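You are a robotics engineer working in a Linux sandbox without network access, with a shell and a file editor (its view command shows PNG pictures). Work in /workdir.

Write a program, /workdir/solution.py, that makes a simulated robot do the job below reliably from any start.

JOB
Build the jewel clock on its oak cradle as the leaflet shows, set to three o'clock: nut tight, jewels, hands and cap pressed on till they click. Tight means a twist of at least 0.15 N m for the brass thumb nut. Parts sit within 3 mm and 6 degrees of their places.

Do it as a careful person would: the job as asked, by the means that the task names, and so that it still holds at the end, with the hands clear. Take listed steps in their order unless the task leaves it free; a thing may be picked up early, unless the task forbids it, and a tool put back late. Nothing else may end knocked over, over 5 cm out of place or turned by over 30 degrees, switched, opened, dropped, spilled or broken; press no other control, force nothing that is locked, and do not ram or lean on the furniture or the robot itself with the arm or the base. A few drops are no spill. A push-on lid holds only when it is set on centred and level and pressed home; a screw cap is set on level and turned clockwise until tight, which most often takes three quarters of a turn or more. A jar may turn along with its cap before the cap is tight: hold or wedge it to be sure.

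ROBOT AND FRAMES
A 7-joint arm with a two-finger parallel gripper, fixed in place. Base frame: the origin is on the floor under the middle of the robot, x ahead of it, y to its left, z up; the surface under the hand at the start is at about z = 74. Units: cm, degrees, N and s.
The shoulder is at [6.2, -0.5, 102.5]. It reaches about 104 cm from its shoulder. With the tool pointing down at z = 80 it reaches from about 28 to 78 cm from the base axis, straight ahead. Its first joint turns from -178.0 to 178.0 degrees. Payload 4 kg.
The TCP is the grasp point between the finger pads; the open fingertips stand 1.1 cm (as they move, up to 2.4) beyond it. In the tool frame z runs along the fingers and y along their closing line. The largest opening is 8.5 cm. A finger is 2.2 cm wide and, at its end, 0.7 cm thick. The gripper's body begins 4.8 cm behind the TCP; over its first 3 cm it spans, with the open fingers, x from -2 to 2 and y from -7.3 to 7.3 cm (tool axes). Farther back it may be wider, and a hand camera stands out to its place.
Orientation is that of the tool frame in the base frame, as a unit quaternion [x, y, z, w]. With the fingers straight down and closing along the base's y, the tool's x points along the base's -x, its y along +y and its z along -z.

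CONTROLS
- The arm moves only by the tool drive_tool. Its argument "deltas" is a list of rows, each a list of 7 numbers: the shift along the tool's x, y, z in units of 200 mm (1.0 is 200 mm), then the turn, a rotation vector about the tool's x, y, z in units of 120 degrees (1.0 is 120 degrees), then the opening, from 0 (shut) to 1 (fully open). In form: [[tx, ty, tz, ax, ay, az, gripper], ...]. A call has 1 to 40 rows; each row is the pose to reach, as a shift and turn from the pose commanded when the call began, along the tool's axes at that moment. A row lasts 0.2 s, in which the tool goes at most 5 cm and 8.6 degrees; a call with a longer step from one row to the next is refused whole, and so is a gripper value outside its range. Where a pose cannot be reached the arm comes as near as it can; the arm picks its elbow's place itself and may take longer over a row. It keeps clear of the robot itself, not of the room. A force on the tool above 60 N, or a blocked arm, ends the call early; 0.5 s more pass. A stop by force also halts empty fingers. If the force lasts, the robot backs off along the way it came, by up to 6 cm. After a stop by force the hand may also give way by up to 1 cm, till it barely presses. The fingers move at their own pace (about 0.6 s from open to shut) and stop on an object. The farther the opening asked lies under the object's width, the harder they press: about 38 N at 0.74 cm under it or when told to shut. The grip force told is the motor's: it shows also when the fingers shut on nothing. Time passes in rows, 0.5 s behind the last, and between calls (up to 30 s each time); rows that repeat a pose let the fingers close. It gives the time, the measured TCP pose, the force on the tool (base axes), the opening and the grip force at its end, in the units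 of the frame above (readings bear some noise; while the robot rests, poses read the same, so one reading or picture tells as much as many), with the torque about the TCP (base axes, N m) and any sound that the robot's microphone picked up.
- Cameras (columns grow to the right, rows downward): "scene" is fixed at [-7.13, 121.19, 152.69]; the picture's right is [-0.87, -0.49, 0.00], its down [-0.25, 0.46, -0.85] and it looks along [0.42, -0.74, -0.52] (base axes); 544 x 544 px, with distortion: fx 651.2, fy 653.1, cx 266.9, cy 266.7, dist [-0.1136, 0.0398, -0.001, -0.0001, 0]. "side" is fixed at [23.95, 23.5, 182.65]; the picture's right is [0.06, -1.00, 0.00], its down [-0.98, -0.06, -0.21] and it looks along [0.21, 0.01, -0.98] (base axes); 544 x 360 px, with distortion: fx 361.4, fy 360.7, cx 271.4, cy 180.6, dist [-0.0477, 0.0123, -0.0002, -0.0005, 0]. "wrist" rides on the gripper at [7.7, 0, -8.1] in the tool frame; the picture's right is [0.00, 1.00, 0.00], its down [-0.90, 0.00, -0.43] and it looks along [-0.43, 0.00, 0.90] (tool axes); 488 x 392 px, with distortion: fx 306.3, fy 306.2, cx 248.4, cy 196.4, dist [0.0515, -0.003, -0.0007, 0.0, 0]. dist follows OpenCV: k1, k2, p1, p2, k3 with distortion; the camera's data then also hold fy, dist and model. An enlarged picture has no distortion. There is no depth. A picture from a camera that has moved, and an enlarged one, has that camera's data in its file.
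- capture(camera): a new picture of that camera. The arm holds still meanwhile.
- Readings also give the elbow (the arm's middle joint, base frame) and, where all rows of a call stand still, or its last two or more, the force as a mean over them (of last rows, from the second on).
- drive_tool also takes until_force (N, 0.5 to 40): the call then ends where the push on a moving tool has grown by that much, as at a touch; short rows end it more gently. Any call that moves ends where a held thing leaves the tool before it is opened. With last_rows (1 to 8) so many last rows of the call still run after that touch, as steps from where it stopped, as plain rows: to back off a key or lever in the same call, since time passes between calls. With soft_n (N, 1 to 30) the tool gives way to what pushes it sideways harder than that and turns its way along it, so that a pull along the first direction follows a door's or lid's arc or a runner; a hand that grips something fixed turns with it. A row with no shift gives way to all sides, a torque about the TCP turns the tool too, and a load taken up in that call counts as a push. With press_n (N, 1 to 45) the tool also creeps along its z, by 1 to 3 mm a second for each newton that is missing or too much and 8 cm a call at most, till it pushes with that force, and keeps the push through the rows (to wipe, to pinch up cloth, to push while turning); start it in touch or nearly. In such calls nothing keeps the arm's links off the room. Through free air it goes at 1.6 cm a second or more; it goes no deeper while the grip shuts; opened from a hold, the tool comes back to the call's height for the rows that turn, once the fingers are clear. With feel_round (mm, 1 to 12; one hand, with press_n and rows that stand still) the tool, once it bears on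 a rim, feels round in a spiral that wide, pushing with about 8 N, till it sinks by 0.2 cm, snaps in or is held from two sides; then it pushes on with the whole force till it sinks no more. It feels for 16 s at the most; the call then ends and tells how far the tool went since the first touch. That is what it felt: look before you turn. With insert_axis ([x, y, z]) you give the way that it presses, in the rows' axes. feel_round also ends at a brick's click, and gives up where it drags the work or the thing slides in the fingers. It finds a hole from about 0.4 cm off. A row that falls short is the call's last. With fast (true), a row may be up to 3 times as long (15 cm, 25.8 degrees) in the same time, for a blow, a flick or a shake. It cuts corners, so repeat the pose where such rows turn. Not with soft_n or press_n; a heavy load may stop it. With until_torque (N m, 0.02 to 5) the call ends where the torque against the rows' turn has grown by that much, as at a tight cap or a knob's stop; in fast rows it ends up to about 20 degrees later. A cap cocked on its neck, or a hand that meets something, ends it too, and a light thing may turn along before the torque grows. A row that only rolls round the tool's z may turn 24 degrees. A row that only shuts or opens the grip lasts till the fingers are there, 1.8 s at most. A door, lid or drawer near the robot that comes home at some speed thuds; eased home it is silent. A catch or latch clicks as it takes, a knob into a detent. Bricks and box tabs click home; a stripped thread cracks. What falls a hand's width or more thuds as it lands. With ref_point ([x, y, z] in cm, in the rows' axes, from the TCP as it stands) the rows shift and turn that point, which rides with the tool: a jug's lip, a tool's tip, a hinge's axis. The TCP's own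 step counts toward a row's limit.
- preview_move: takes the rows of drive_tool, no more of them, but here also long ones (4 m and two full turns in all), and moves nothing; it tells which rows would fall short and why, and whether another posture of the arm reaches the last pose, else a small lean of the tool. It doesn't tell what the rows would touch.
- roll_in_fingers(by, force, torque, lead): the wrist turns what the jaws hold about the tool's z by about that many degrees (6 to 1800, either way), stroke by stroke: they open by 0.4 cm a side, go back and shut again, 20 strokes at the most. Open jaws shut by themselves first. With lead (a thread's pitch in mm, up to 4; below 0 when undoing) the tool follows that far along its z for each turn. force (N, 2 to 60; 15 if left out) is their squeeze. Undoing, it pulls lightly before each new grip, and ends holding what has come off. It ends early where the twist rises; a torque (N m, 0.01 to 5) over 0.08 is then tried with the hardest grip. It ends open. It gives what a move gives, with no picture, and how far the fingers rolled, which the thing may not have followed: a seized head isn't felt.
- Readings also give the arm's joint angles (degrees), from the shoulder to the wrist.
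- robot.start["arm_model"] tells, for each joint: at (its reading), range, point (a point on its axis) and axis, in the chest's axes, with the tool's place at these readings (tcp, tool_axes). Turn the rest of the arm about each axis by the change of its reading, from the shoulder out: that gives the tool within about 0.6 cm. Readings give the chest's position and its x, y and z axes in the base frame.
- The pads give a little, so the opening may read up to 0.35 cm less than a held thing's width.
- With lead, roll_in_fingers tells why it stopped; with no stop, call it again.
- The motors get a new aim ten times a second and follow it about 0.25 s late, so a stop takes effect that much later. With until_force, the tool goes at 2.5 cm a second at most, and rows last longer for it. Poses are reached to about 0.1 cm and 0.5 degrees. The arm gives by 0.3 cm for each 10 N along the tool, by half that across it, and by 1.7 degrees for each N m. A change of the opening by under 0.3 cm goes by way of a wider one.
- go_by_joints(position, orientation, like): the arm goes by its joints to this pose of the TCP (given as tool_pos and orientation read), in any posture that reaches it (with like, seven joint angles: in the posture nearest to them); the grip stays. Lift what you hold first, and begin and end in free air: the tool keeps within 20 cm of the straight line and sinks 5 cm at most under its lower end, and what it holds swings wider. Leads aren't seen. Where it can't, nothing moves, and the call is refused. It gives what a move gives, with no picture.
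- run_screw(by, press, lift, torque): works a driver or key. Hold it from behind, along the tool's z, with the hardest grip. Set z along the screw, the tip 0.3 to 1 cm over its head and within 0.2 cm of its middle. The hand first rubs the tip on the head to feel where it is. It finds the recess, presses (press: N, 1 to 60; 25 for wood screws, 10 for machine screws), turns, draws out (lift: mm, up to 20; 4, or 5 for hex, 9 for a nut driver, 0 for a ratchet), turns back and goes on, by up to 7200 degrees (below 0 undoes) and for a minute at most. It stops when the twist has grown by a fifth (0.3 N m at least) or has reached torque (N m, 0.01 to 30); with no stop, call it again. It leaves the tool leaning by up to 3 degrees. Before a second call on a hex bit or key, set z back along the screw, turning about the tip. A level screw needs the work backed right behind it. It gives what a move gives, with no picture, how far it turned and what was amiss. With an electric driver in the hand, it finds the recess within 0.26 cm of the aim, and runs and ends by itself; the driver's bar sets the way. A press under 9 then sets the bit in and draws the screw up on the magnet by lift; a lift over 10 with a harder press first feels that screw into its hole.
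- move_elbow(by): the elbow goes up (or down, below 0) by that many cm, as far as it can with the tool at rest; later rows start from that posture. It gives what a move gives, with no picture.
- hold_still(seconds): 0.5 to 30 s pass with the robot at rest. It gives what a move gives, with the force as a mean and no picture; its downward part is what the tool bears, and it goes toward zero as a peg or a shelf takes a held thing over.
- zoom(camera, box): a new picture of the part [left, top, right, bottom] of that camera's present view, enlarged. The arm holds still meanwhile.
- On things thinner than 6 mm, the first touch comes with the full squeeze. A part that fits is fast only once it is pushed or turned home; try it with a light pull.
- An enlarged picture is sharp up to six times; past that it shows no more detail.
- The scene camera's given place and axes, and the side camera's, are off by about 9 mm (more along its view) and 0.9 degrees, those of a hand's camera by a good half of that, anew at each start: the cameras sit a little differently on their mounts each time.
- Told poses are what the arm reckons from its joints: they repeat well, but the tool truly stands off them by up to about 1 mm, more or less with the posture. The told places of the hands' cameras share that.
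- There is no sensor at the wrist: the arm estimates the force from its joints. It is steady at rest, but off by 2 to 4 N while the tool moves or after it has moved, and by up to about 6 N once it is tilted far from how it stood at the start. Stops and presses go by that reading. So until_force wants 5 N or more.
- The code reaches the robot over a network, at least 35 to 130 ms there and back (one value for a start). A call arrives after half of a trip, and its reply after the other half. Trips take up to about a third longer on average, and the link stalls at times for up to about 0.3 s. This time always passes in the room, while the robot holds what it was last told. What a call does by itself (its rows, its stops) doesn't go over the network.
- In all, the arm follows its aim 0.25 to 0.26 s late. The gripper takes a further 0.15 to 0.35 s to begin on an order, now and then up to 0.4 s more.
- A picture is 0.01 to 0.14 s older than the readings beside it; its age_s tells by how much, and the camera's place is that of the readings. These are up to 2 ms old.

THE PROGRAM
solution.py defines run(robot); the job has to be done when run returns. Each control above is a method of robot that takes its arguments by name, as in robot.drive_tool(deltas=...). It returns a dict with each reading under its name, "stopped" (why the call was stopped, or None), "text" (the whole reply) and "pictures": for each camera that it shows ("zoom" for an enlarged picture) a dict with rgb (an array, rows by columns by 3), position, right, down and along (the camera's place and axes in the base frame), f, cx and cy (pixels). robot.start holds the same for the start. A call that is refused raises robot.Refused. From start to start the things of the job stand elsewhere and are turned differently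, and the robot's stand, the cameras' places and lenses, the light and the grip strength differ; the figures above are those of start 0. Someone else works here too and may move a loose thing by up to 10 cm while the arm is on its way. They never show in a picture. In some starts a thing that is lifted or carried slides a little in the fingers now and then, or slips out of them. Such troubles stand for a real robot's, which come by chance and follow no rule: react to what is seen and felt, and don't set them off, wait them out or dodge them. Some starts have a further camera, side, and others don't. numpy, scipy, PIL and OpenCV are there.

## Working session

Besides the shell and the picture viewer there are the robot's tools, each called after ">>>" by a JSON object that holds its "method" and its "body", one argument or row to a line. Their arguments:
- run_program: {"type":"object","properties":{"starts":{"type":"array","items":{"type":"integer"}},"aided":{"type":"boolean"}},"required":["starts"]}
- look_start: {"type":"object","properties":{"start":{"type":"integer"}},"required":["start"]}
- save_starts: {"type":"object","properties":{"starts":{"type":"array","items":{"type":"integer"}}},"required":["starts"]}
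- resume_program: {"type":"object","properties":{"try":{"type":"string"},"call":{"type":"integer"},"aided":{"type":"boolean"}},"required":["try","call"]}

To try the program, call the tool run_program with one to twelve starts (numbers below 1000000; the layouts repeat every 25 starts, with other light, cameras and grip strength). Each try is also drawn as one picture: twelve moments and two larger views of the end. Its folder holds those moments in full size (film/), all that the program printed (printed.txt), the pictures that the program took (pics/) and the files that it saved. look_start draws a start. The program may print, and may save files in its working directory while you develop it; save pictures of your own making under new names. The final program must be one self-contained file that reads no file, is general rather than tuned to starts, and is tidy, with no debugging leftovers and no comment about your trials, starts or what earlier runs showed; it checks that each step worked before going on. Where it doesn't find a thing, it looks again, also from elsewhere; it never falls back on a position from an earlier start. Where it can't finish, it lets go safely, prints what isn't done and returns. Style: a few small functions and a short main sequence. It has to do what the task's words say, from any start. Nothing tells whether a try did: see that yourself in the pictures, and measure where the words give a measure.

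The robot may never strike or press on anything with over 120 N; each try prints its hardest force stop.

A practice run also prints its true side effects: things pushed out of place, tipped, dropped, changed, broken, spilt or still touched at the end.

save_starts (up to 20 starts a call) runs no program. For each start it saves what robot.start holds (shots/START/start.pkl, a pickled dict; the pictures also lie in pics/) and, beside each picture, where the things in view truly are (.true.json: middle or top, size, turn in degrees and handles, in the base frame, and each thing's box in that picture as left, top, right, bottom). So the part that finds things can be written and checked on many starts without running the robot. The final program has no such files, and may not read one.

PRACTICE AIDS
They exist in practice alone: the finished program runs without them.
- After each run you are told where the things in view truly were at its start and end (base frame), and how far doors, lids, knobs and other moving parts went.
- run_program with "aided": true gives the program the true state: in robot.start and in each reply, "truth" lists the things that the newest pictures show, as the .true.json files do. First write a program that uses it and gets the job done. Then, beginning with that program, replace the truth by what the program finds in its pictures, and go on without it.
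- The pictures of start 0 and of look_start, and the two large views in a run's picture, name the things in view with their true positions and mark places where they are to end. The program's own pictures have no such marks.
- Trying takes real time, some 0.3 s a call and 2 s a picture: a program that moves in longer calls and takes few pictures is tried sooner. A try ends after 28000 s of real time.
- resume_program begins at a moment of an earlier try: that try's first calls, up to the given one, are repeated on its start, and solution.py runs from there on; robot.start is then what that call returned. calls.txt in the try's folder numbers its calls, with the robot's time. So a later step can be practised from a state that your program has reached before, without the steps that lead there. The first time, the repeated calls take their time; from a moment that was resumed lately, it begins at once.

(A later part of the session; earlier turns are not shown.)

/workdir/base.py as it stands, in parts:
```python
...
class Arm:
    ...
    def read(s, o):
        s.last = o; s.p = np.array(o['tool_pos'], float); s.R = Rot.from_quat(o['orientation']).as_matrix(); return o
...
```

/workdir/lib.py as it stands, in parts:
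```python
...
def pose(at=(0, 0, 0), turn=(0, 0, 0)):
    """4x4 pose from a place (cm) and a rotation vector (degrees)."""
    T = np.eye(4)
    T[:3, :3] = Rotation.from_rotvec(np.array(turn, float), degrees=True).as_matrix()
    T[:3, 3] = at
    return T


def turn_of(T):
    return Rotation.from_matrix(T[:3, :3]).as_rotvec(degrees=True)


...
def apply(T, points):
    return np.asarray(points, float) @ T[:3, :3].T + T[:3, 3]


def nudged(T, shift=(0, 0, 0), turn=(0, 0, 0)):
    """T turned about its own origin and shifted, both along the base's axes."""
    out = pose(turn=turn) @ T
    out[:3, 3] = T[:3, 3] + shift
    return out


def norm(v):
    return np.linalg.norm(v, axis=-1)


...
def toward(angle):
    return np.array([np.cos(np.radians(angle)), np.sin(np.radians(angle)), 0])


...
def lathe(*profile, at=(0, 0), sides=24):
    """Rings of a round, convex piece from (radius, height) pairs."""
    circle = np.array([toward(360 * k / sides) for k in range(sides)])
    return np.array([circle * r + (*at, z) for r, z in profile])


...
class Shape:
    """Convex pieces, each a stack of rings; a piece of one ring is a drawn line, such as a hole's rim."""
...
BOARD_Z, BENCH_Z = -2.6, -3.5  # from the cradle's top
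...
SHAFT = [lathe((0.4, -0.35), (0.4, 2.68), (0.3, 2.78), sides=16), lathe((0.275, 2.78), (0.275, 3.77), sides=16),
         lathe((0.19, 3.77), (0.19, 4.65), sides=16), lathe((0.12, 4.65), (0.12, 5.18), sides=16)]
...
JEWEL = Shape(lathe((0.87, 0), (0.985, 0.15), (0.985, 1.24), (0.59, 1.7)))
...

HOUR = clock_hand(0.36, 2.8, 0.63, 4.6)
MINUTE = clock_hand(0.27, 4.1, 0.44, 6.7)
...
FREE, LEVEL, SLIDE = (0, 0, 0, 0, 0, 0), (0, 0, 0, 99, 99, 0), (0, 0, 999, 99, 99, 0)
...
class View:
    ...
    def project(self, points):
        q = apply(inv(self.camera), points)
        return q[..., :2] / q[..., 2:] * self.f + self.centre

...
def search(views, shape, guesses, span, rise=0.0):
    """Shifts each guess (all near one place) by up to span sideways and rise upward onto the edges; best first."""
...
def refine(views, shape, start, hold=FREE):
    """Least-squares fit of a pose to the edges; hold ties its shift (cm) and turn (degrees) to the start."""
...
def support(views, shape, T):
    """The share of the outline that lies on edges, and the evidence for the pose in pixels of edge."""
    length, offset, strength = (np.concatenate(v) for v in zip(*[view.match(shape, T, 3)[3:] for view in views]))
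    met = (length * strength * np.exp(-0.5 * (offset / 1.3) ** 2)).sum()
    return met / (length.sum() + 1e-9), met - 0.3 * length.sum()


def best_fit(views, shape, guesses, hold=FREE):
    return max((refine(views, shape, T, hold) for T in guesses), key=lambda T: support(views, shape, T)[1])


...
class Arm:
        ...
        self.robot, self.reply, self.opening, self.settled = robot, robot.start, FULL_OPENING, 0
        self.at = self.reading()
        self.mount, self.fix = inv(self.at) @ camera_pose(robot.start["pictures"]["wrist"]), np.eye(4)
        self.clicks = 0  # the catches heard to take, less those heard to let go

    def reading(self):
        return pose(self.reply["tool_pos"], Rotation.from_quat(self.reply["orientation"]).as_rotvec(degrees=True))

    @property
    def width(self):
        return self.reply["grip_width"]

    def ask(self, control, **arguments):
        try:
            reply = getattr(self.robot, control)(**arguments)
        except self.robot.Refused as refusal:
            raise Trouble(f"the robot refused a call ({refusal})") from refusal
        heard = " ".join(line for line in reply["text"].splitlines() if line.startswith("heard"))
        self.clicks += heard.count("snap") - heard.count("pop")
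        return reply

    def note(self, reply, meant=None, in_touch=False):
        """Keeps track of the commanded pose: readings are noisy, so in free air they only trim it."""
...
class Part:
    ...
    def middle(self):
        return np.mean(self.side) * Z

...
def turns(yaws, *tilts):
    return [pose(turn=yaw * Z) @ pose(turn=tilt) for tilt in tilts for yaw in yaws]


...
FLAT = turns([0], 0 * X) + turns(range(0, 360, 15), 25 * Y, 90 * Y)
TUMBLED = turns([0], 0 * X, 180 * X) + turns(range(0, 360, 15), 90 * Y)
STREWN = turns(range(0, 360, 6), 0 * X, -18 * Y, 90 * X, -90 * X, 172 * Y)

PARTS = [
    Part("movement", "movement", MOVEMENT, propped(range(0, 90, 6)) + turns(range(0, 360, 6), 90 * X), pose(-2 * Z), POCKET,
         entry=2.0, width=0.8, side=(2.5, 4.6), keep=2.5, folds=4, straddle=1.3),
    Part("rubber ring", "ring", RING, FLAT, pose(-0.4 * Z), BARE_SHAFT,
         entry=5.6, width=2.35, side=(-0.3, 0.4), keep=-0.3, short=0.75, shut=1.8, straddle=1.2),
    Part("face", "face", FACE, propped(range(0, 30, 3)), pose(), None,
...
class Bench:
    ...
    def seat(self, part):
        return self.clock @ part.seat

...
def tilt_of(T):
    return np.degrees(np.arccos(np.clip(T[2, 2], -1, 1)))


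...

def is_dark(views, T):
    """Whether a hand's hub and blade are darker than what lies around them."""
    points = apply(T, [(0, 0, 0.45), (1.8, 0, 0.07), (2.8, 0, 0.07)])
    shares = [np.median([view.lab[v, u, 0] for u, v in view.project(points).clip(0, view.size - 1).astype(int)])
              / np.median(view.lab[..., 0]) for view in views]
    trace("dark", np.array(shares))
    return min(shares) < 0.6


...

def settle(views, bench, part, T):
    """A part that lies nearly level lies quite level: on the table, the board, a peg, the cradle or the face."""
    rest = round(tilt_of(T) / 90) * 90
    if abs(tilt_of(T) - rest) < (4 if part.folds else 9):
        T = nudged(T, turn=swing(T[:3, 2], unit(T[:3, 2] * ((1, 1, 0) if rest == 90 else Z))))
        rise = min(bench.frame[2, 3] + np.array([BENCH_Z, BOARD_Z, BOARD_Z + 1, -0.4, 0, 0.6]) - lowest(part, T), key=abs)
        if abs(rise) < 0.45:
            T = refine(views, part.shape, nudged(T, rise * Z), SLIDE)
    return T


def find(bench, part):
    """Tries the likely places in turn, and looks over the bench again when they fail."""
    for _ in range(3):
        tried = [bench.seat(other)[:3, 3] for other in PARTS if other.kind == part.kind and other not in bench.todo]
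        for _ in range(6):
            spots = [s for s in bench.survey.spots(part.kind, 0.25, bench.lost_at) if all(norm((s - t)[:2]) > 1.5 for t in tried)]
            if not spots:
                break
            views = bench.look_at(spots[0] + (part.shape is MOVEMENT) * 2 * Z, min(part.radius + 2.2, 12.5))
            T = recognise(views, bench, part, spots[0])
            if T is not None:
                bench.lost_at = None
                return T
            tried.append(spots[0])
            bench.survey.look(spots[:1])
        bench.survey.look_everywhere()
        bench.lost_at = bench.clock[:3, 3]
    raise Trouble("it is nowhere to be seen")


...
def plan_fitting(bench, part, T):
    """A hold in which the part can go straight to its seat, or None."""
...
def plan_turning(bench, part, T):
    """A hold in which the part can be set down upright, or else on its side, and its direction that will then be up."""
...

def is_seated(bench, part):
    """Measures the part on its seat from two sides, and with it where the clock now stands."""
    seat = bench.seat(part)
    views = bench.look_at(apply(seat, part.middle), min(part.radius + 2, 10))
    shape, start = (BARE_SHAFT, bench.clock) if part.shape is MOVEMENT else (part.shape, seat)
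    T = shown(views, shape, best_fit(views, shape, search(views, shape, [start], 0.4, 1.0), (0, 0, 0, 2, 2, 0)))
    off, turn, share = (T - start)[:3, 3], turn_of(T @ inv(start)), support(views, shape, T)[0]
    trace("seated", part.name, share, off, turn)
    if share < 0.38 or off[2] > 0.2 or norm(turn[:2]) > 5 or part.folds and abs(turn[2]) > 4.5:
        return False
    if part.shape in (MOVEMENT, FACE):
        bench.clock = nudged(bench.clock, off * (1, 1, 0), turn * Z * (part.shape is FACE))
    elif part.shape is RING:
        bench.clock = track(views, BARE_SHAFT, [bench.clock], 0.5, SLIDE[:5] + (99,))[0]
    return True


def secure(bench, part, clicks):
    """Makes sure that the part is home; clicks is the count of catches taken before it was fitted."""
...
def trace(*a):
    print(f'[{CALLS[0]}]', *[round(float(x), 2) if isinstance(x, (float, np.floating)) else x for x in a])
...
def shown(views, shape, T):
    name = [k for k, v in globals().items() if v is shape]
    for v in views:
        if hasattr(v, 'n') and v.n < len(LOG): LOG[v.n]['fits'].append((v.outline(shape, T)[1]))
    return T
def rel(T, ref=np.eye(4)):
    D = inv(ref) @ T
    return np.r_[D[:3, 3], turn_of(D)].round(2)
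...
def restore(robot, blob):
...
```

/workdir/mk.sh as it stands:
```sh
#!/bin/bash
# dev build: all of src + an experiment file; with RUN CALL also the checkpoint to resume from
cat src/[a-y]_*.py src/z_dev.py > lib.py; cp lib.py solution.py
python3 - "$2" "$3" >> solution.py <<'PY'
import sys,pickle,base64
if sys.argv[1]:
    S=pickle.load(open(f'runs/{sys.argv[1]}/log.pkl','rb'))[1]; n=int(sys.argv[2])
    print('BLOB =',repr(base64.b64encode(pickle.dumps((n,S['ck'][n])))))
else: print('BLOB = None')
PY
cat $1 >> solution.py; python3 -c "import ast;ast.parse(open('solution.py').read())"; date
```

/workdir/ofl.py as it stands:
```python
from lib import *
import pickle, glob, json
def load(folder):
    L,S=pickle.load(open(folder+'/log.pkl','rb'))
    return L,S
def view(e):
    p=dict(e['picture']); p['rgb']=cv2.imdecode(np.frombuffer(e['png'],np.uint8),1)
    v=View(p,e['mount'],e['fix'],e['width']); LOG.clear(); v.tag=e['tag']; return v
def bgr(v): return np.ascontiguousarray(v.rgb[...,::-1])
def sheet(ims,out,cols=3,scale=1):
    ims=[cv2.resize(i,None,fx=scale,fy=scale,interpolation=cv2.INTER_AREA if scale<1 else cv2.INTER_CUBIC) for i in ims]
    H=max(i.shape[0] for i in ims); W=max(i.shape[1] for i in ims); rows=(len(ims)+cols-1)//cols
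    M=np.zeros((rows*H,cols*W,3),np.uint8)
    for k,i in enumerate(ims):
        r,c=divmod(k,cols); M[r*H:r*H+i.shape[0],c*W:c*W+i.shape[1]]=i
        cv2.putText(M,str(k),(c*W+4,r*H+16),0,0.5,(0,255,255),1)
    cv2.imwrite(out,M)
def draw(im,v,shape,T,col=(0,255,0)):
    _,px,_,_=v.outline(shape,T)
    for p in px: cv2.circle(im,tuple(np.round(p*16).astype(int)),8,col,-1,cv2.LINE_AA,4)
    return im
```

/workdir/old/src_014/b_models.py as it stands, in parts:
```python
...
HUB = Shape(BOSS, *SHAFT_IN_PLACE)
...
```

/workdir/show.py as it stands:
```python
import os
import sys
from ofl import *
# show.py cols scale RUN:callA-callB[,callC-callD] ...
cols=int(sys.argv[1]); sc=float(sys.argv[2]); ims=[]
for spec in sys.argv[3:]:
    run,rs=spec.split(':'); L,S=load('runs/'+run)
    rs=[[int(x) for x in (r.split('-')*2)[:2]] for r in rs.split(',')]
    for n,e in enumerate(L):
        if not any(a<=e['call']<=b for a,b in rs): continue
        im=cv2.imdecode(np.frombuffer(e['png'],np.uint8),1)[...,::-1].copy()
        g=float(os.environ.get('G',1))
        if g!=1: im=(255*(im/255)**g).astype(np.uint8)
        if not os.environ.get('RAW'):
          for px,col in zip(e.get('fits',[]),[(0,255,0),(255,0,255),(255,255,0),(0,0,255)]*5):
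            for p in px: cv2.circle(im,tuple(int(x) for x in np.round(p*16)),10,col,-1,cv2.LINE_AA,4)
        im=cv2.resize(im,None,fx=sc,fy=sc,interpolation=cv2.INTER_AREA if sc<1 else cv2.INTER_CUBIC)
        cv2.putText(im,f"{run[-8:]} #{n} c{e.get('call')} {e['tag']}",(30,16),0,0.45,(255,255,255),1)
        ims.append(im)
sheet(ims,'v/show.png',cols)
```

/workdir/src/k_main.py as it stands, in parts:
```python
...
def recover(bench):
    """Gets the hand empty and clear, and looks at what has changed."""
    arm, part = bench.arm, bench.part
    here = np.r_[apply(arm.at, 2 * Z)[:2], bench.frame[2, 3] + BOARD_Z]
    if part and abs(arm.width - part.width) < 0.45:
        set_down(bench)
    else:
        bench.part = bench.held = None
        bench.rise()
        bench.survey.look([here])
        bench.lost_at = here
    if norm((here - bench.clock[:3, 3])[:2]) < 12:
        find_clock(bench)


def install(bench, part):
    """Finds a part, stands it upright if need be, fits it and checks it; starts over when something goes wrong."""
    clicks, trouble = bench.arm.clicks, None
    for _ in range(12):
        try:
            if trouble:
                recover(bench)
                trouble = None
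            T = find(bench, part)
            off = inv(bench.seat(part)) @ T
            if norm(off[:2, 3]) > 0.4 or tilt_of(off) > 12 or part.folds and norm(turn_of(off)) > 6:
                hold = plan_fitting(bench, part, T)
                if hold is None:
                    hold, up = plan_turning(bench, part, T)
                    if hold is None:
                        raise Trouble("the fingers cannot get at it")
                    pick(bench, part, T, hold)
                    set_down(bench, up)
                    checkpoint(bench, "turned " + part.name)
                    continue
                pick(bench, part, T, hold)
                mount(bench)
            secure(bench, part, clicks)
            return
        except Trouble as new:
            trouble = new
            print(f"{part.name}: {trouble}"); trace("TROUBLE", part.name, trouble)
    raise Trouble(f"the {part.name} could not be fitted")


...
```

View /workdir/v/show.png

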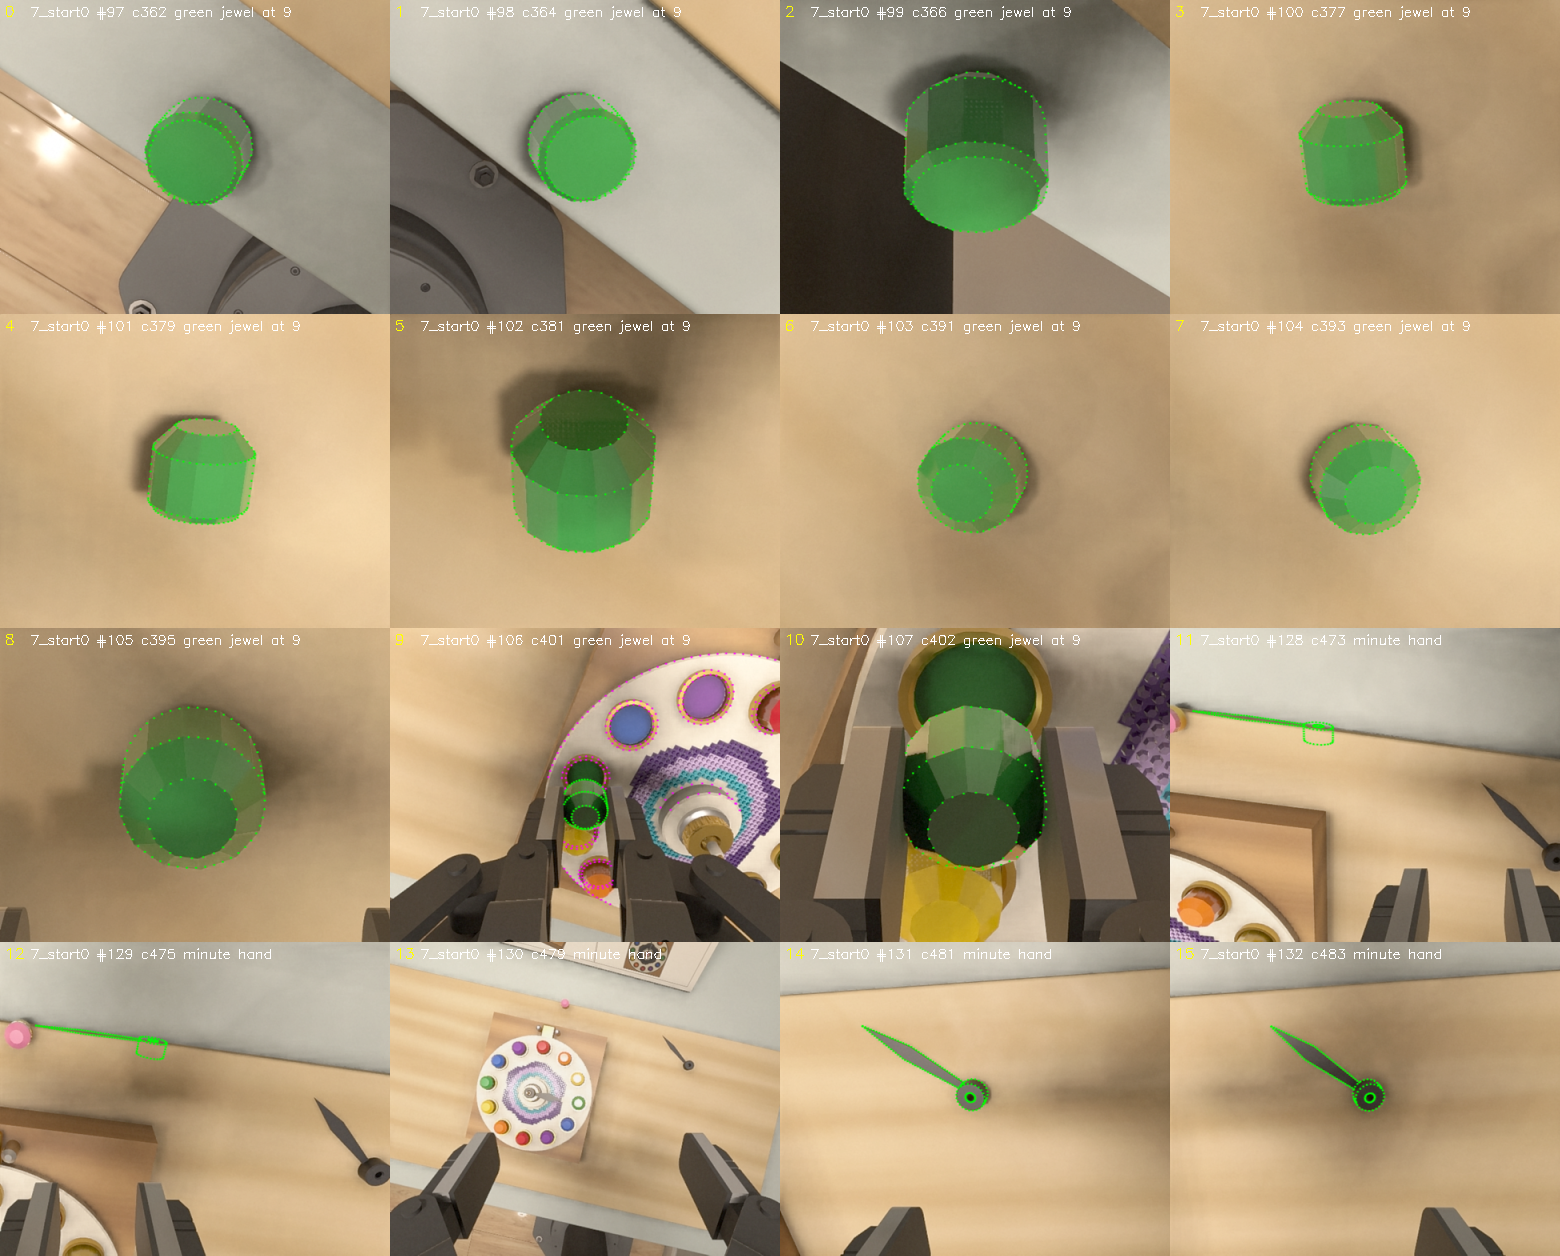

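```bash
cd /workdir && python3 - <<'E'
from ofl import *
L,S=load('runs/012_start29'); print(S.keys()); print([(k,np.round(p,1),i) for k,p,i in S['spots']][:30]); print(L[40].keys())
E
```

```text
dict_keys(['calls', 'cradle', 'spots'])
[('orange', array([56.4,  6.3, 75.6]), 14), ('blue', array([58.7,  9.8, 75.6]), 16), ('purple', array([50.8,  9.2, 75.6]), 18), ('hand', array([62.6, 12. , 75.6]), 20), ('orange', array([58. , 22.5, 75.6]), 22), ('yellow', array([69.8, 27.7, 75.6]), 24), ('green', array([61.9, 27.6, 75.6]), 26), ('cap', array([56.5, 27.4, 75.6]), 28), ('yellow', array([66.9, 39.4, 75.6]), 30), ('hand', array([57.2, 34.2, 75.6]), 32), ('blue', array([41.8, 25.9, 75.6]), 34), ('purple', array([62.2, 41.3, 75.6]), 36), ('red', array([32.7, 24.8, 75.6]), 38), ('red', array([35.6, 30.3, 75.6]), 40), ('green', array([51.4, 55.9, 75.6]), 42), ('face', array([20.6, 69. , 75.6]), 44), ('ring', array([13.3, 54.9, 75.6]), 46), ('washer', array([ 8.9, 58.8, 75.6]), 48), ('movement', array([ 2.7, 67.2, 75.6]), 50), ('nut', array([-1.5, 73.5, 75.6]), 52)]
dict_keys(['picture', 'png', 'mount', 'fix', 'width', 'tag', 'call', 'fits'])
```

```bash
cd /workdir && cp -r src old/src_017 && python3 - <<'E'
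import re
def sub(f,a,b,n=1):
    s=open(f).read(); assert s.count(a)>=1,(f,a); open(f,'w').write(s.replace(a,b) if n==0 else s.replace(a,b,n))
sub('src/b_models.py','''HOUR = clock_hand''','''HUB = Shape(lathe((0.79, 0), (0.79, 0.84)), lathe((0.31, 0)), lathe((0.31, 0.86)))
HOUR = clock_hand''')
s=open('src/h_bench.py').read()
a=s.index('def is_dark'); b=s.index('def settle')
s=s[:a]+'''def darkness(view, point):
    """How light the picture is at a point, as a share of what lies around it."""
    def light(radius):
        pixels = view.project(point + np.array([radius * toward(angle) for angle in range(0, 360, 20)]))
        return np.median([view.lab[v, u, 0] for u, v in pixels.clip(0, view.size - 1).astype(int)])
    return light(0.45) / light(1.8)


def fit_lying(views, bench, shape, ways, centre, spot, span):
    """The best fit of a shape that lies on the bench in one of these ways, with its centre near the spot."""
    guesses = []
    for way in ways:
        T = pose(turn=turn_of(bench.frame)) @ way
        guesses.append(nudged(T, np.r_[(spot - apply(T, centre))[:2], spot[2] - 0.9 - apply(T, shape.corners)[:, 2].min()]))
    return best_fit(views, shape, search(views, shape, guesses, span, 1.4)[:12])


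def fit_hand(views, bench, spot):
    """Finds a dark hub first and then the blade on it; returns which hand it is and its pose."""
    hub = fit_lying(views, bench, HUB, FLAT, 0.42 * Z, spot, 2.5)
    centre = apply(hub, 0.42 * Z)
    trace("hub", support(views, HUB, hub)[0], np.array([darkness(view, centre) for view in views]))
    if support(views, HUB, hub)[0] < 0.45 or min(darkness(view, centre) for view in views) > 0.65:
        return None, hub
    guesses = [pose(centre) @ way @ pose(-0.42 * Z) for way in STREWN]
    fits = [(shape, best_fit(views, shape, search(views, shape, guesses, 0.2, 0.25)[:12])) for shape in (HOUR, MINUTE)]
    return max(fits, key=lambda fit: support(views, *fit)[1])


def recognise(views, bench, part, spot):
    """The part's pose near the spot, or None if the pictures show something else; and how well it fits."""
    shape = part.shape
    if part.kind == "hand":
        shape, T = fit_hand(views, bench, spot)
    else:
        T = fit_lying(views, bench, shape, part.turns, min(part.middle[2], 1) * Z, spot, 1.5 + 0.3 * min(part.radius, 7))
    if shape is not part.shape:
        return None, 0
    if part.folds > 1:
        T = best_fit(views, shape, [T @ pose(turn=360 * k / part.folds * Z) for k in range(part.folds)])
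    share = support(views, shape, T)[0]
    trace("recognise", part.name, share, rel(shown(views, shape, T), bench.frame))
    return settle(views, bench, part, T) if share > 0.45 else None, share


'''+s[b:]
open('src/h_bench.py','w').write(s)
sub('src/g_parts.py','''STREWN = turns(range(0, 360, 6), 0 * X, -18 * Y, 90 * X, -90 * X, 172 * Y)''','''STREWN = [T @ pose(turn=roll * X) for pitch, roll in [(0, 0), (-9, 0), (-18, 0), (8, 180), (8, 90), (8, -90), (-8, 35), (-8, -35)]
          for T in turns(range(0, 360, 5), pitch * Y)]''')
E
./mk.sh x0.py; cat > t13.py <<'E'
import sys,time
from ofl import *
import lib
from multiprocessing import Pool
def job(a):
    run,kind,p,i=a
    L,S=load(run)
    class B: frame=S['cradle']
    vs=[view(e) for e in L[i:i+2]]
    out=[]; lib.trace=lambda *a: out.append([round(x,2) if isinstance(x,float) else x for x in a])
    t=time.time(); shape,T=fit_hand(vs,B,p)
    r=(run,i,out,'HOUR' if shape is HOUR else 'MIN' if shape else None, shape and round(support(vs,shape,T)[0],2), rel(T,B.frame),round(time.time()-t,1))
    return r,[draw(bgr(v),v,shape or HUB,T) for v in vs[:1]]
jobs=[]
for run in sorted(glob.glob('runs/012_start*')):
    try: L,S=load(run)
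    except Exception: continue
    if 'spots' not in S: continue
    jobs+=[(run,k,p,i) for k,p,i in S['spots'] if k=='hand']
with Pool(2) as P: R=P.map(job,jobs)
for r,_ in R: print(*r)
sheet([i for _,ims in R for i in ims],'v/show.png',5,0.6)
E
OMP_NUM_THREADS=1 python3 t13.py
```

```text
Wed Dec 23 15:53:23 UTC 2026
runs/012_start26 18 [['hub', np.float64(0.76), array([0.72, 0.33], dtype=float32)]] MIN 0.83 [  9.22 -39.14  -2.69  -1.84   0.67 -23.35] 1.5
runs/012_start26 34 [['hub', np.float64(0.7), array([0.25, 0.17], dtype=float32)]] HOUR 0.72 [-18.91  -9.74  -3.41  -1.4  -13.27  24.83] 1.5
runs/012_start27 18 [['hub', np.float64(0.76), array([0.69, 0.24], dtype=float32)]] MIN 0.81 [ -2.89 -38.92  -2.59   0.07  -0.6  -80.38] 1.6
runs/012_start27 38 [['hub', np.float64(0.85), array([0.63, 0.39], dtype=float32)]] HOUR 0.88 [ 13.35 -15.49  -2.62  -2.66   1.36  70.73] 1.6
runs/012_start28 14 [['hub', np.float64(0.64), array([0.6 , 0.35], dtype=float32)]] MIN 0.77 [   0.9   -40.92   -3.45    1.06   -4.23 -156.55] 1.6
runs/012_start28 40 [['hub', np.float64(0.79), array([0.34, 0.33], dtype=float32)]] HOUR 0.84 [-14.79   4.78  -2.81   0.13  -0.42  56.89] 1.6
runs/012_start29 20 [['hub', np.float64(0.58), array([0.28, 0.26], dtype=float32)]] MIN 0.52 [ -6.4  -40.76  -3.42  -2.74   2.29   5.51] 1.6
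runs/012_start29 32 [['hub', np.float64(0.78), array([0.53, 0.3 ], dtype=float32)]] HOUR 0.81 [  5.32 -21.03  -2.62  -2.7    0.23  75.47] 1.6
runs/012_start30 22 [['hub', np.float64(0.71), array([0.55, 0.31], dtype=float32)]] MIN 0.85 [ -2.2  -33.34  -2.43  -0.04   1.04 152.47] 1.6
runs/012_start30 28 [['hub', np.float64(0.77), array([0.52, 0.3 ], dtype=float32)]] HOUR 0.86 [  5.73 -28.66  -2.69  -0.15   0.65 -34.27] 1.6
runs/012_start31 14 [['hub', np.float64(0.74), array([0.61, 0.46], dtype=float32)]] HOUR 0.86 [   3.07  -40.91   -3.58    0.75    0.36 -117.18] 1.6
runs/012_start31 32 [['hub', np.float64(0.85), array([0.56, 0.39], dtype=float32)]] MIN 0.91 [   9.9   -12.91   -2.74   -0.66    0.13 -153.6 ] 1.6
runs/012_start32 14 [['hub', np.float64(0.73), array([0.58, 0.27], dtype=float32)]] MIN 0.85 [-17.82 -37.63  -3.61   0.37   1.36 108.3 ] 1.8
runs/012_start32 42 [['hub', np.float64(0.39), array([0.44, 0.9 ], dtype=float32)]] None None [ 10.4   -9.42  -2.46 -64.62  67.48  69.83] 0.2
runs/012_start33 20 [['hub', np.float64(0.65), array([0.62, 0.32], dtype=float32)]] HOUR 0.78 [   5.87  -41.2    -3.52    1.5    -1.75 -158.72] 1.7
runs/012_start33 28 [['hub', np.float64(0.74), array([0.54, 0.3 ], dtype=float32)]] MIN 0.85 [  11.6   -25.62   -2.6     1.8    -3.84 -153.05] 1.7
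runs/012_start34 18 [['hub', np.float64(0.57), array([0.24, 0.18], dtype=float32)]] MIN 0.75 [ -2.52 -40.89  -3.19  21.9  -24.88  93.01] 1.7
runs/012_start34 36 [['hub', np.float64(0.77), array([0.45, 0.27], dtype=float32)]] HOUR 0.84 [   5.95  -18.14   -2.46    1.68   -0.26 -135.04] 1.7
runs/012_start36 20 [['hub', np.float64(0.7), array([0.65, 0.25], dtype=float32)]] MIN 0.85 [   1.52  -33.55   -2.71    1.11   -2.75 -128.19] 1.7
runs/012_start36 26 [['hub', np.float64(0.5), array([0.81, 0.35], dtype=float32)]] HOUR 0.64 [ 11.01 -34.03  -2.06  -3.16  14.54  70.44] 1.8
```

View /workdir/v/show.png

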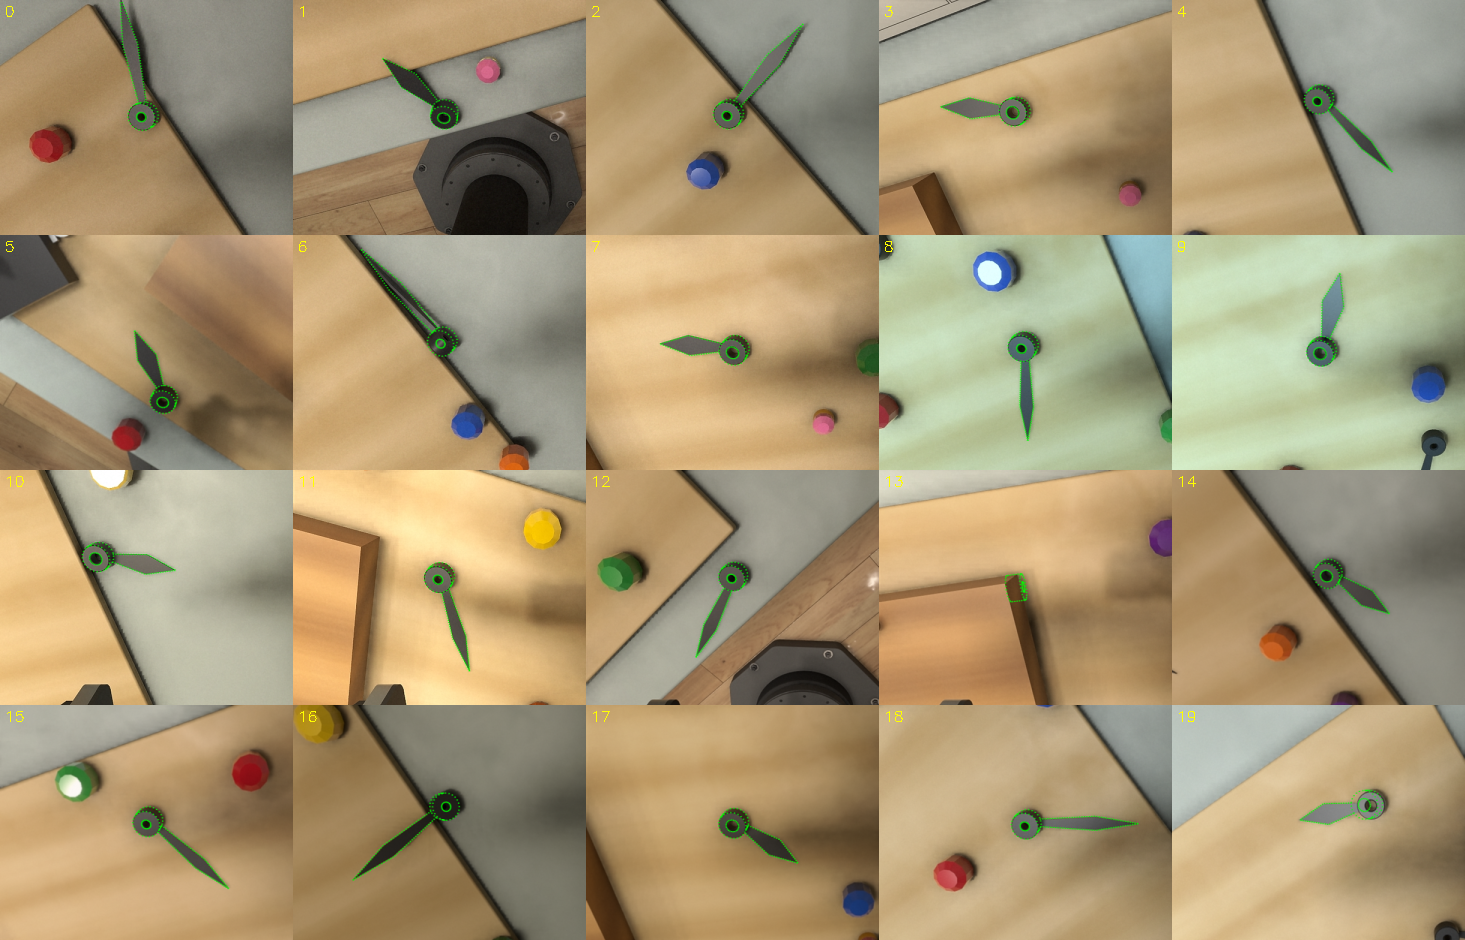

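```bash
cd /workdir && cat > t12.py <<'E'
import sys,time
from ofl import *
L,S=load('runs/017_start4'); ck=S['ck']; k=max(ck); F=ck[k]['bench']['frame']
class B: frame=F
part=PARTS[-2]
vs=[view(L[i]) for i in (120,121,125)]
spot=apply(F,(-6.3,-40.7,BOARD_Z+0.7))
T0=F@pose((-6.45,-41.0,-2.71),5*Z)@pose(turn=5*Y)@pose(turn=-90*X)
T=best_fit(vs,MINUTE,search(vs,MINUTE,[T0@pose(turn=a*Y)@pose(turn=b*Z) for a in(-4,0,4) for b in (-4,0,4)],0.3,0.3))
print(rel(T,F),support(vs,MINUTE,T),support(vs[:2],MINUTE,T),support(vs[:2],HUB,T))
ims=[draw((255*(bgr(v)/255)**0.6).astype(np.uint8),v,part.shape,T) for v in vs]
for w in (vs[:2],vs):
    sh,T=fit_hand(w,B,spot); print(sh is MINUTE,rel(T,F),support(w,sh,T),support(w,HUB,T))
ims+=[draw((255*(bgr(v)/255)**0.6).astype(np.uint8),v,part.shape,T) for v in vs]
sheet(ims,'v/show.png',3)
E
python3 t12.py
```

```text
[ -6.4  -41.16  -2.72 -90.62  -1.39  10.9 ] (np.float64(0.7121580059919419), np.float64(470.73954643612717)) (np.float64(0.6788829257329049), np.float64(237.47689121680537)) (np.float64(0.5297126527667149), np.float64(52.74611740640724))
[0] hub 0.63 [0.3  0.43]
True [ -4.95 -40.68  -3.79 -43.1   -8.2    2.42] (np.float64(0.5407728251156975), np.float64(208.53789823626357)) (np.float64(0.35485773026900563), np.float64(17.836799278071453))
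[0] hub 0.67 [0.25 0.23 0.19]
True [ -6.4  -41.17  -2.71 -90.46  -1.45  11.04] (np.float64(0.7060170482172232), np.float64(464.1902257185767)) (np.float64(0.6203521770256836), np.float64(145.52436654813977))
```

View /workdir/v/show.png

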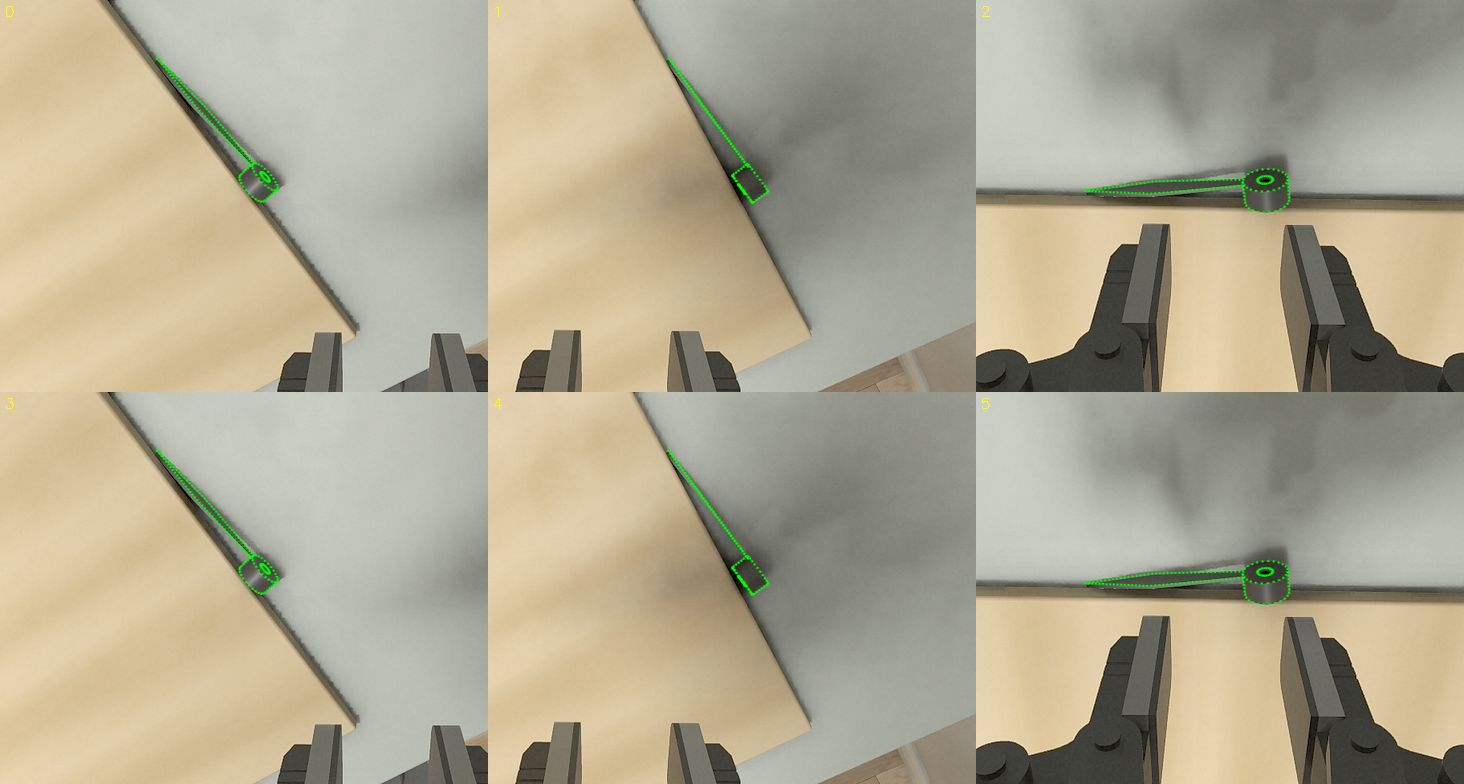

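```bash
cd /workdir && cat > t14.py <<'E'
import sys
from ofl import *
SH=Shape(*SHAFT)
names=['movement','rubber ring','face','washer','nut','hour hand','minute hand','cap']
P={p.name:p for p in PARTS}
for run in sys.argv[1:]:
    L,S=load('runs/'+run); ck=S['ck']; calls=sorted(ck); print('==',run)
    for prev,name in zip(names,names[1:]):
        out=[]
        for tag in (prev,name):
            es=[e for e in L if e['tag']==tag][-2:]
            k=min(c for c in calls if c>=es[-1]['call']); C=ck[k]['bench']['clock']
            for cover in (0,1):
                vs=[view(e) for e in es]
                if cover:
                    for v in vs: v.covers.append((SH,C))
                part=P[name]; seat=C@part.seat
                T=best_fit(vs,part.shape,search(vs,part.shape,[seat],0.4,1.0),(0,0,0,2,2,0))
                out.append(f"{support(vs,part.shape,T)[0]:.2f} z{(T-seat)[2,3]:.2f}")
        print(name,'absent',out[:2],'present',out[2:])
    es=[e for e in L if e['tag']=='face'][-2:]; k=min(c for c in calls if c>=es[-1]['call']); C=ck[k]['bench']['clock']; vs=[view(e) for e in es]
    r=[(support(vs,JEWEL,T:=refine(vs,JEWEL,C@p.seat,LEVEL))[0],(T-C@p.seat)[2,3]) for p in PARTS[5:17]]; print('empty sockets',np.array(r).T)
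E
python3 t14.py 017_start0 017_start10 017_start9
```

```text
== 017_start0
rubber ring absent ['0.18 z-0.34', '0.16 z0.70'] present ['0.81 z0.03', '0.90 z0.03']
face absent ['0.17 z0.51', '0.12 z0.45'] present ['0.80 z-0.02', '0.80 z-0.02']
washer absent ['0.24 z0.76', '0.21 z0.40'] present ['0.54 z0.07', '0.58 z0.08']
nut absent ['0.22 z-0.85', '0.23 z-1.03'] present ['0.54 z0.09', '0.56 z0.09']
hour hand absent ['0.20 z0.20', '0.20 z0.19'] present ['0.74 z0.07', '0.75 z0.07']
minute hand absent ['0.49 z-0.83', '0.49 z-0.83'] present ['0.78 z0.03', '0.78 z0.03']
cap absent ['0.43 z-0.77', '0.43 z-0.77'] present ['0.70 z0.11', '0.70 z0.11']
empty sockets [[ 0.46  0.46  0.44  0.46  0.43  0.59  0.41  0.43  0.41  0.47  0.41  0.44]
 [-0.13  0.04 -0.15  0.06  0.03  0.17  0.05  0.02  0.15 -0.26 -0.32 -0.38]]
== 017_start10
rubber ring absent ['0.17 z1.18', '0.15 z-0.24'] present ['0.75 z-0.04', '0.84 z-0.04']
face absent ['0.13 z0.61', '0.15 z0.63'] present ['0.83 z0.02', '0.83 z0.02']
washer absent ['0.28 z-0.92', '0.27 z-0.80'] present ['0.51 z0.03', '0.54 z0.03']
nut absent ['0.25 z-0.47', '0.26 z-0.46'] present ['0.56 z0.04', '0.58 z0.05']
hour hand absent ['0.23 z0.32', '0.23 z0.33'] present ['0.68 z0.11', '0.68 z0.10']
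minute hand absent ['0.47 z-0.77', '0.46 z-0.77'] present ['0.80 z0.06', '0.80 z0.06']
cap absent ['0.42 z-0.70', '0.42 z-0.70'] present ['0.60 z0.04', '0.60 z0.04']
empty sockets [[ 0.38  0.47  0.5   0.45  0.47  0.42  0.37  0.4   0.41  0.48  0.45  0.42]
 [-0.01 -0.09 -0.18  0.18  0.05  0.07  0.05  0.1  -0.24 -0.16 -0.17 -0.09]]
== 017_start9
rubber ring absent ['0.19 z-0.15', '0.14 z-0.21'] present ['0.77 z0.08', '0.86 z0.07']
face absent ['0.14 z-0.07', '0.14 z-0.05'] present ['0.79 z-0.01', '0.79 z-0.01']
washer absent ['0.21 z0.79', '0.25 z-0.75'] present ['0.50 z0.04', '0.53 z0.03']
nut absent ['0.25 z-0.41', '0.27 z-0.40'] present ['0.52 z0.03', '0.55 z0.03']
hour hand absent ['0.17 z0.19', '0.17 z0.23'] present ['0.47 z0.05', '0.47 z0.06']
minute hand absent ['0.47 z-0.83', '0.45 z-0.84'] present ['0.77 z0.06', '0.77 z0.06']
cap absent ['0.38 z-0.66', '0.38 z-0.66'] present ['0.58 z0.11', '0.58 z0.11']
empty sockets [[ 0.42  0.47  0.41  0.45  0.45  0.41  0.38  0.39  0.4   0.44  0.44  0.44]
 [-0.14 -0.38 -0.16  0.08  0.02  0.04  0.16  0.12  0.2  -0.26  0.05 -0.14]]
```

```bash
cd /workdir && python3 - <<'E'
from ed import *
sub('g','''    @property
    def corners(self):''','''    @property
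    def least(self):
        """The share of its outline that must show; an empty socket looks somewhat like a jewel."""
        return 0.56 if self.shape is JEWEL else 0.4

    @property
    def corners(self):''')
sub('h','share < 0.45 or part.kind','share < part.least or part.kind')
sub('j','''    return norm(off[:2, 3]) < 0.4 and off[2, 3] < rise and tilt_of(off) < 5 + 8 * rise and (not part.folds or abs(turn_of(off)[2]) < 4.5)
''','''    askew = tilt_of(off) > 3 + 11 * rise or part.folds and abs(turn_of(off)[2]) > 4.5
    return norm(off[:2, 3]) < 0.4 and -0.35 < off[2, 3] < rise and not askew
''')
sub('j','def is_seated(bench, part):','def is_seated(bench, part, rise=0.22):')
sub('j','''[0] < 0.38 or not is_near(T, seat, part, 0.22):''','''[0] < part.least or not is_near(T, seat, part, rise):''')
sub('j','''> (0.55 if part.shape is JEWEL else 0.35) and''','''> part.least and''')
sub('k','''    T = find(bench, part)
    if not is_near(T, bench.seat(part), part, 0.7):
        hold, up = plan_fitting(bench, part, T), None
''','''    seat = bench.seat(part)
    if bench.lost_at is None or norm((bench.lost_at - seat[:3, 3])[:2]) > 4 or not is_seated(bench, part, 0.7):
        T = find(bench, part)
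        hold, up = plan_fitting(bench, part, T), None
''')
sub('k','''    secure(bench, part)
    return True
''','''    bench.lost_at = None
    secure(bench, part)
    return True
''')
sub('k','''    here = np.r_[apply(arm.at, 2 * Z)[:2], bench.frame[2, 3] + BOARD_Z]
''','''    here = np.r_[apply(arm.at, 2 * Z)[:2], bench.frame[2, 3] + BOARD_Z]
''')
E
cat src/k_main.py | head -45; ./mk.sh x0.py
```

```text
# ---------------------------------------------------------------- the job

def recover(bench):
    """Gets the hand empty and clear, and looks at what has changed."""
    arm, part = bench.arm, bench.part
    here = np.r_[apply(arm.at, 2 * Z)[:2], bench.frame[2, 3] + BOARD_Z]
    if part and abs(arm.width - part.width) < 0.45:
        set_down(bench)
    else:
        bench.part = bench.held = None
        bench.rise()
        bench.survey.look([here])
        bench.lost_at = here
    if norm((here - bench.clock[:3, 3])[:2]) < 12:
        find_clock(bench)


def attempt(bench, part, awkward):
    """Brings the part one step on: out of a tight place, upright, or onto its seat; returns whether it is fitted."""
    seat = bench.seat(part)
    if bench.lost_at is None or norm((bench.lost_at - seat[:3, 3])[:2]) > 4 or not is_seated(bench, part, 0.7):
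        T = find(bench, part)
        hold, up = plan_fitting(bench, part, T), None
        if hold is None:
            hold, up = plan_turning(bench, part, T)
        if hold is None or awkward:
            shove(bench, part, T)
            return False
        pick(bench, part, T, hold)
        if up is not None:
            set_down(bench, up)
            return False
        mount(bench)
    bench.lost_at = None
    secure(bench, part)
    return True


def install(bench, part):
    """Fits a part, and starts over when something goes wrong."""
    trouble, misses = None, 0
    for _ in range(16):
        try:
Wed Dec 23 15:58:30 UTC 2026
```

```bash
cd /workdir && python3 - <<'E'
from ed import *
sub('k','''    seat = bench.seat(part)
    if bench.lost_at is None or norm((bench.lost_at - seat[:3, 3])[:2]) > 4 or not is_seated(bench, part, 0.7):''','''    if bench.lost_at is None or not bench.near_clock(bench.lost_at) or not is_seated(bench, part, 0.7):''')
sub('k','''    if norm((here - bench.clock[:3, 3])[:2]) < 12:''','''    if bench.near_clock(here):''')
sub('h','''    def fitted(self):''','''    def near_clock(self, point):
        return norm((point - self.clock[:3, 3])[:2]) < 12

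    def fitted(self):''')
E
./mk.sh x0.py; python3 - <<'E'
from ofl import *
import lib
L,S=load('runs/017_start4'); ck=S['ck']; k=max(ck)
import base64
class R: start={}; Refused=Exception
b=restore(R,base64.b64encode(pickle.dumps((k,ck[k]))))
T=b.frame@pose([ -6.4,-41.17,-2.71],[-90.46,-1.45,11.04]); p=PARTS[-2]
print(plan_fitting(b,p,T),plan_turning(b,p,T)); t=time.time(); plan_shove(b,p,T); print(TEXT,time.time()-t)
E
```

```text
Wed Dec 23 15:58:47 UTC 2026
None (array([[-0.09, -0.99,  0.06, -0.21],
       [-0.81,  0.11,  0.57, -1.94],
       [-0.57,  0.  , -0.82,  1.95],
       [ 0.  ,  0.  ,  0.  ,  1.  ]]), array([-0.11, -0.99, -0.  ]))
['[446] hold none', '[446] hold 1.82 5.79 [np.float64(263.8741171829607), -35] 55.29 -49.89', '[446] shove 0.23 [ -6.47 -38.8   -0.07] [ -6.47 -41.    -0.07]'] 0.1929173469543457
```

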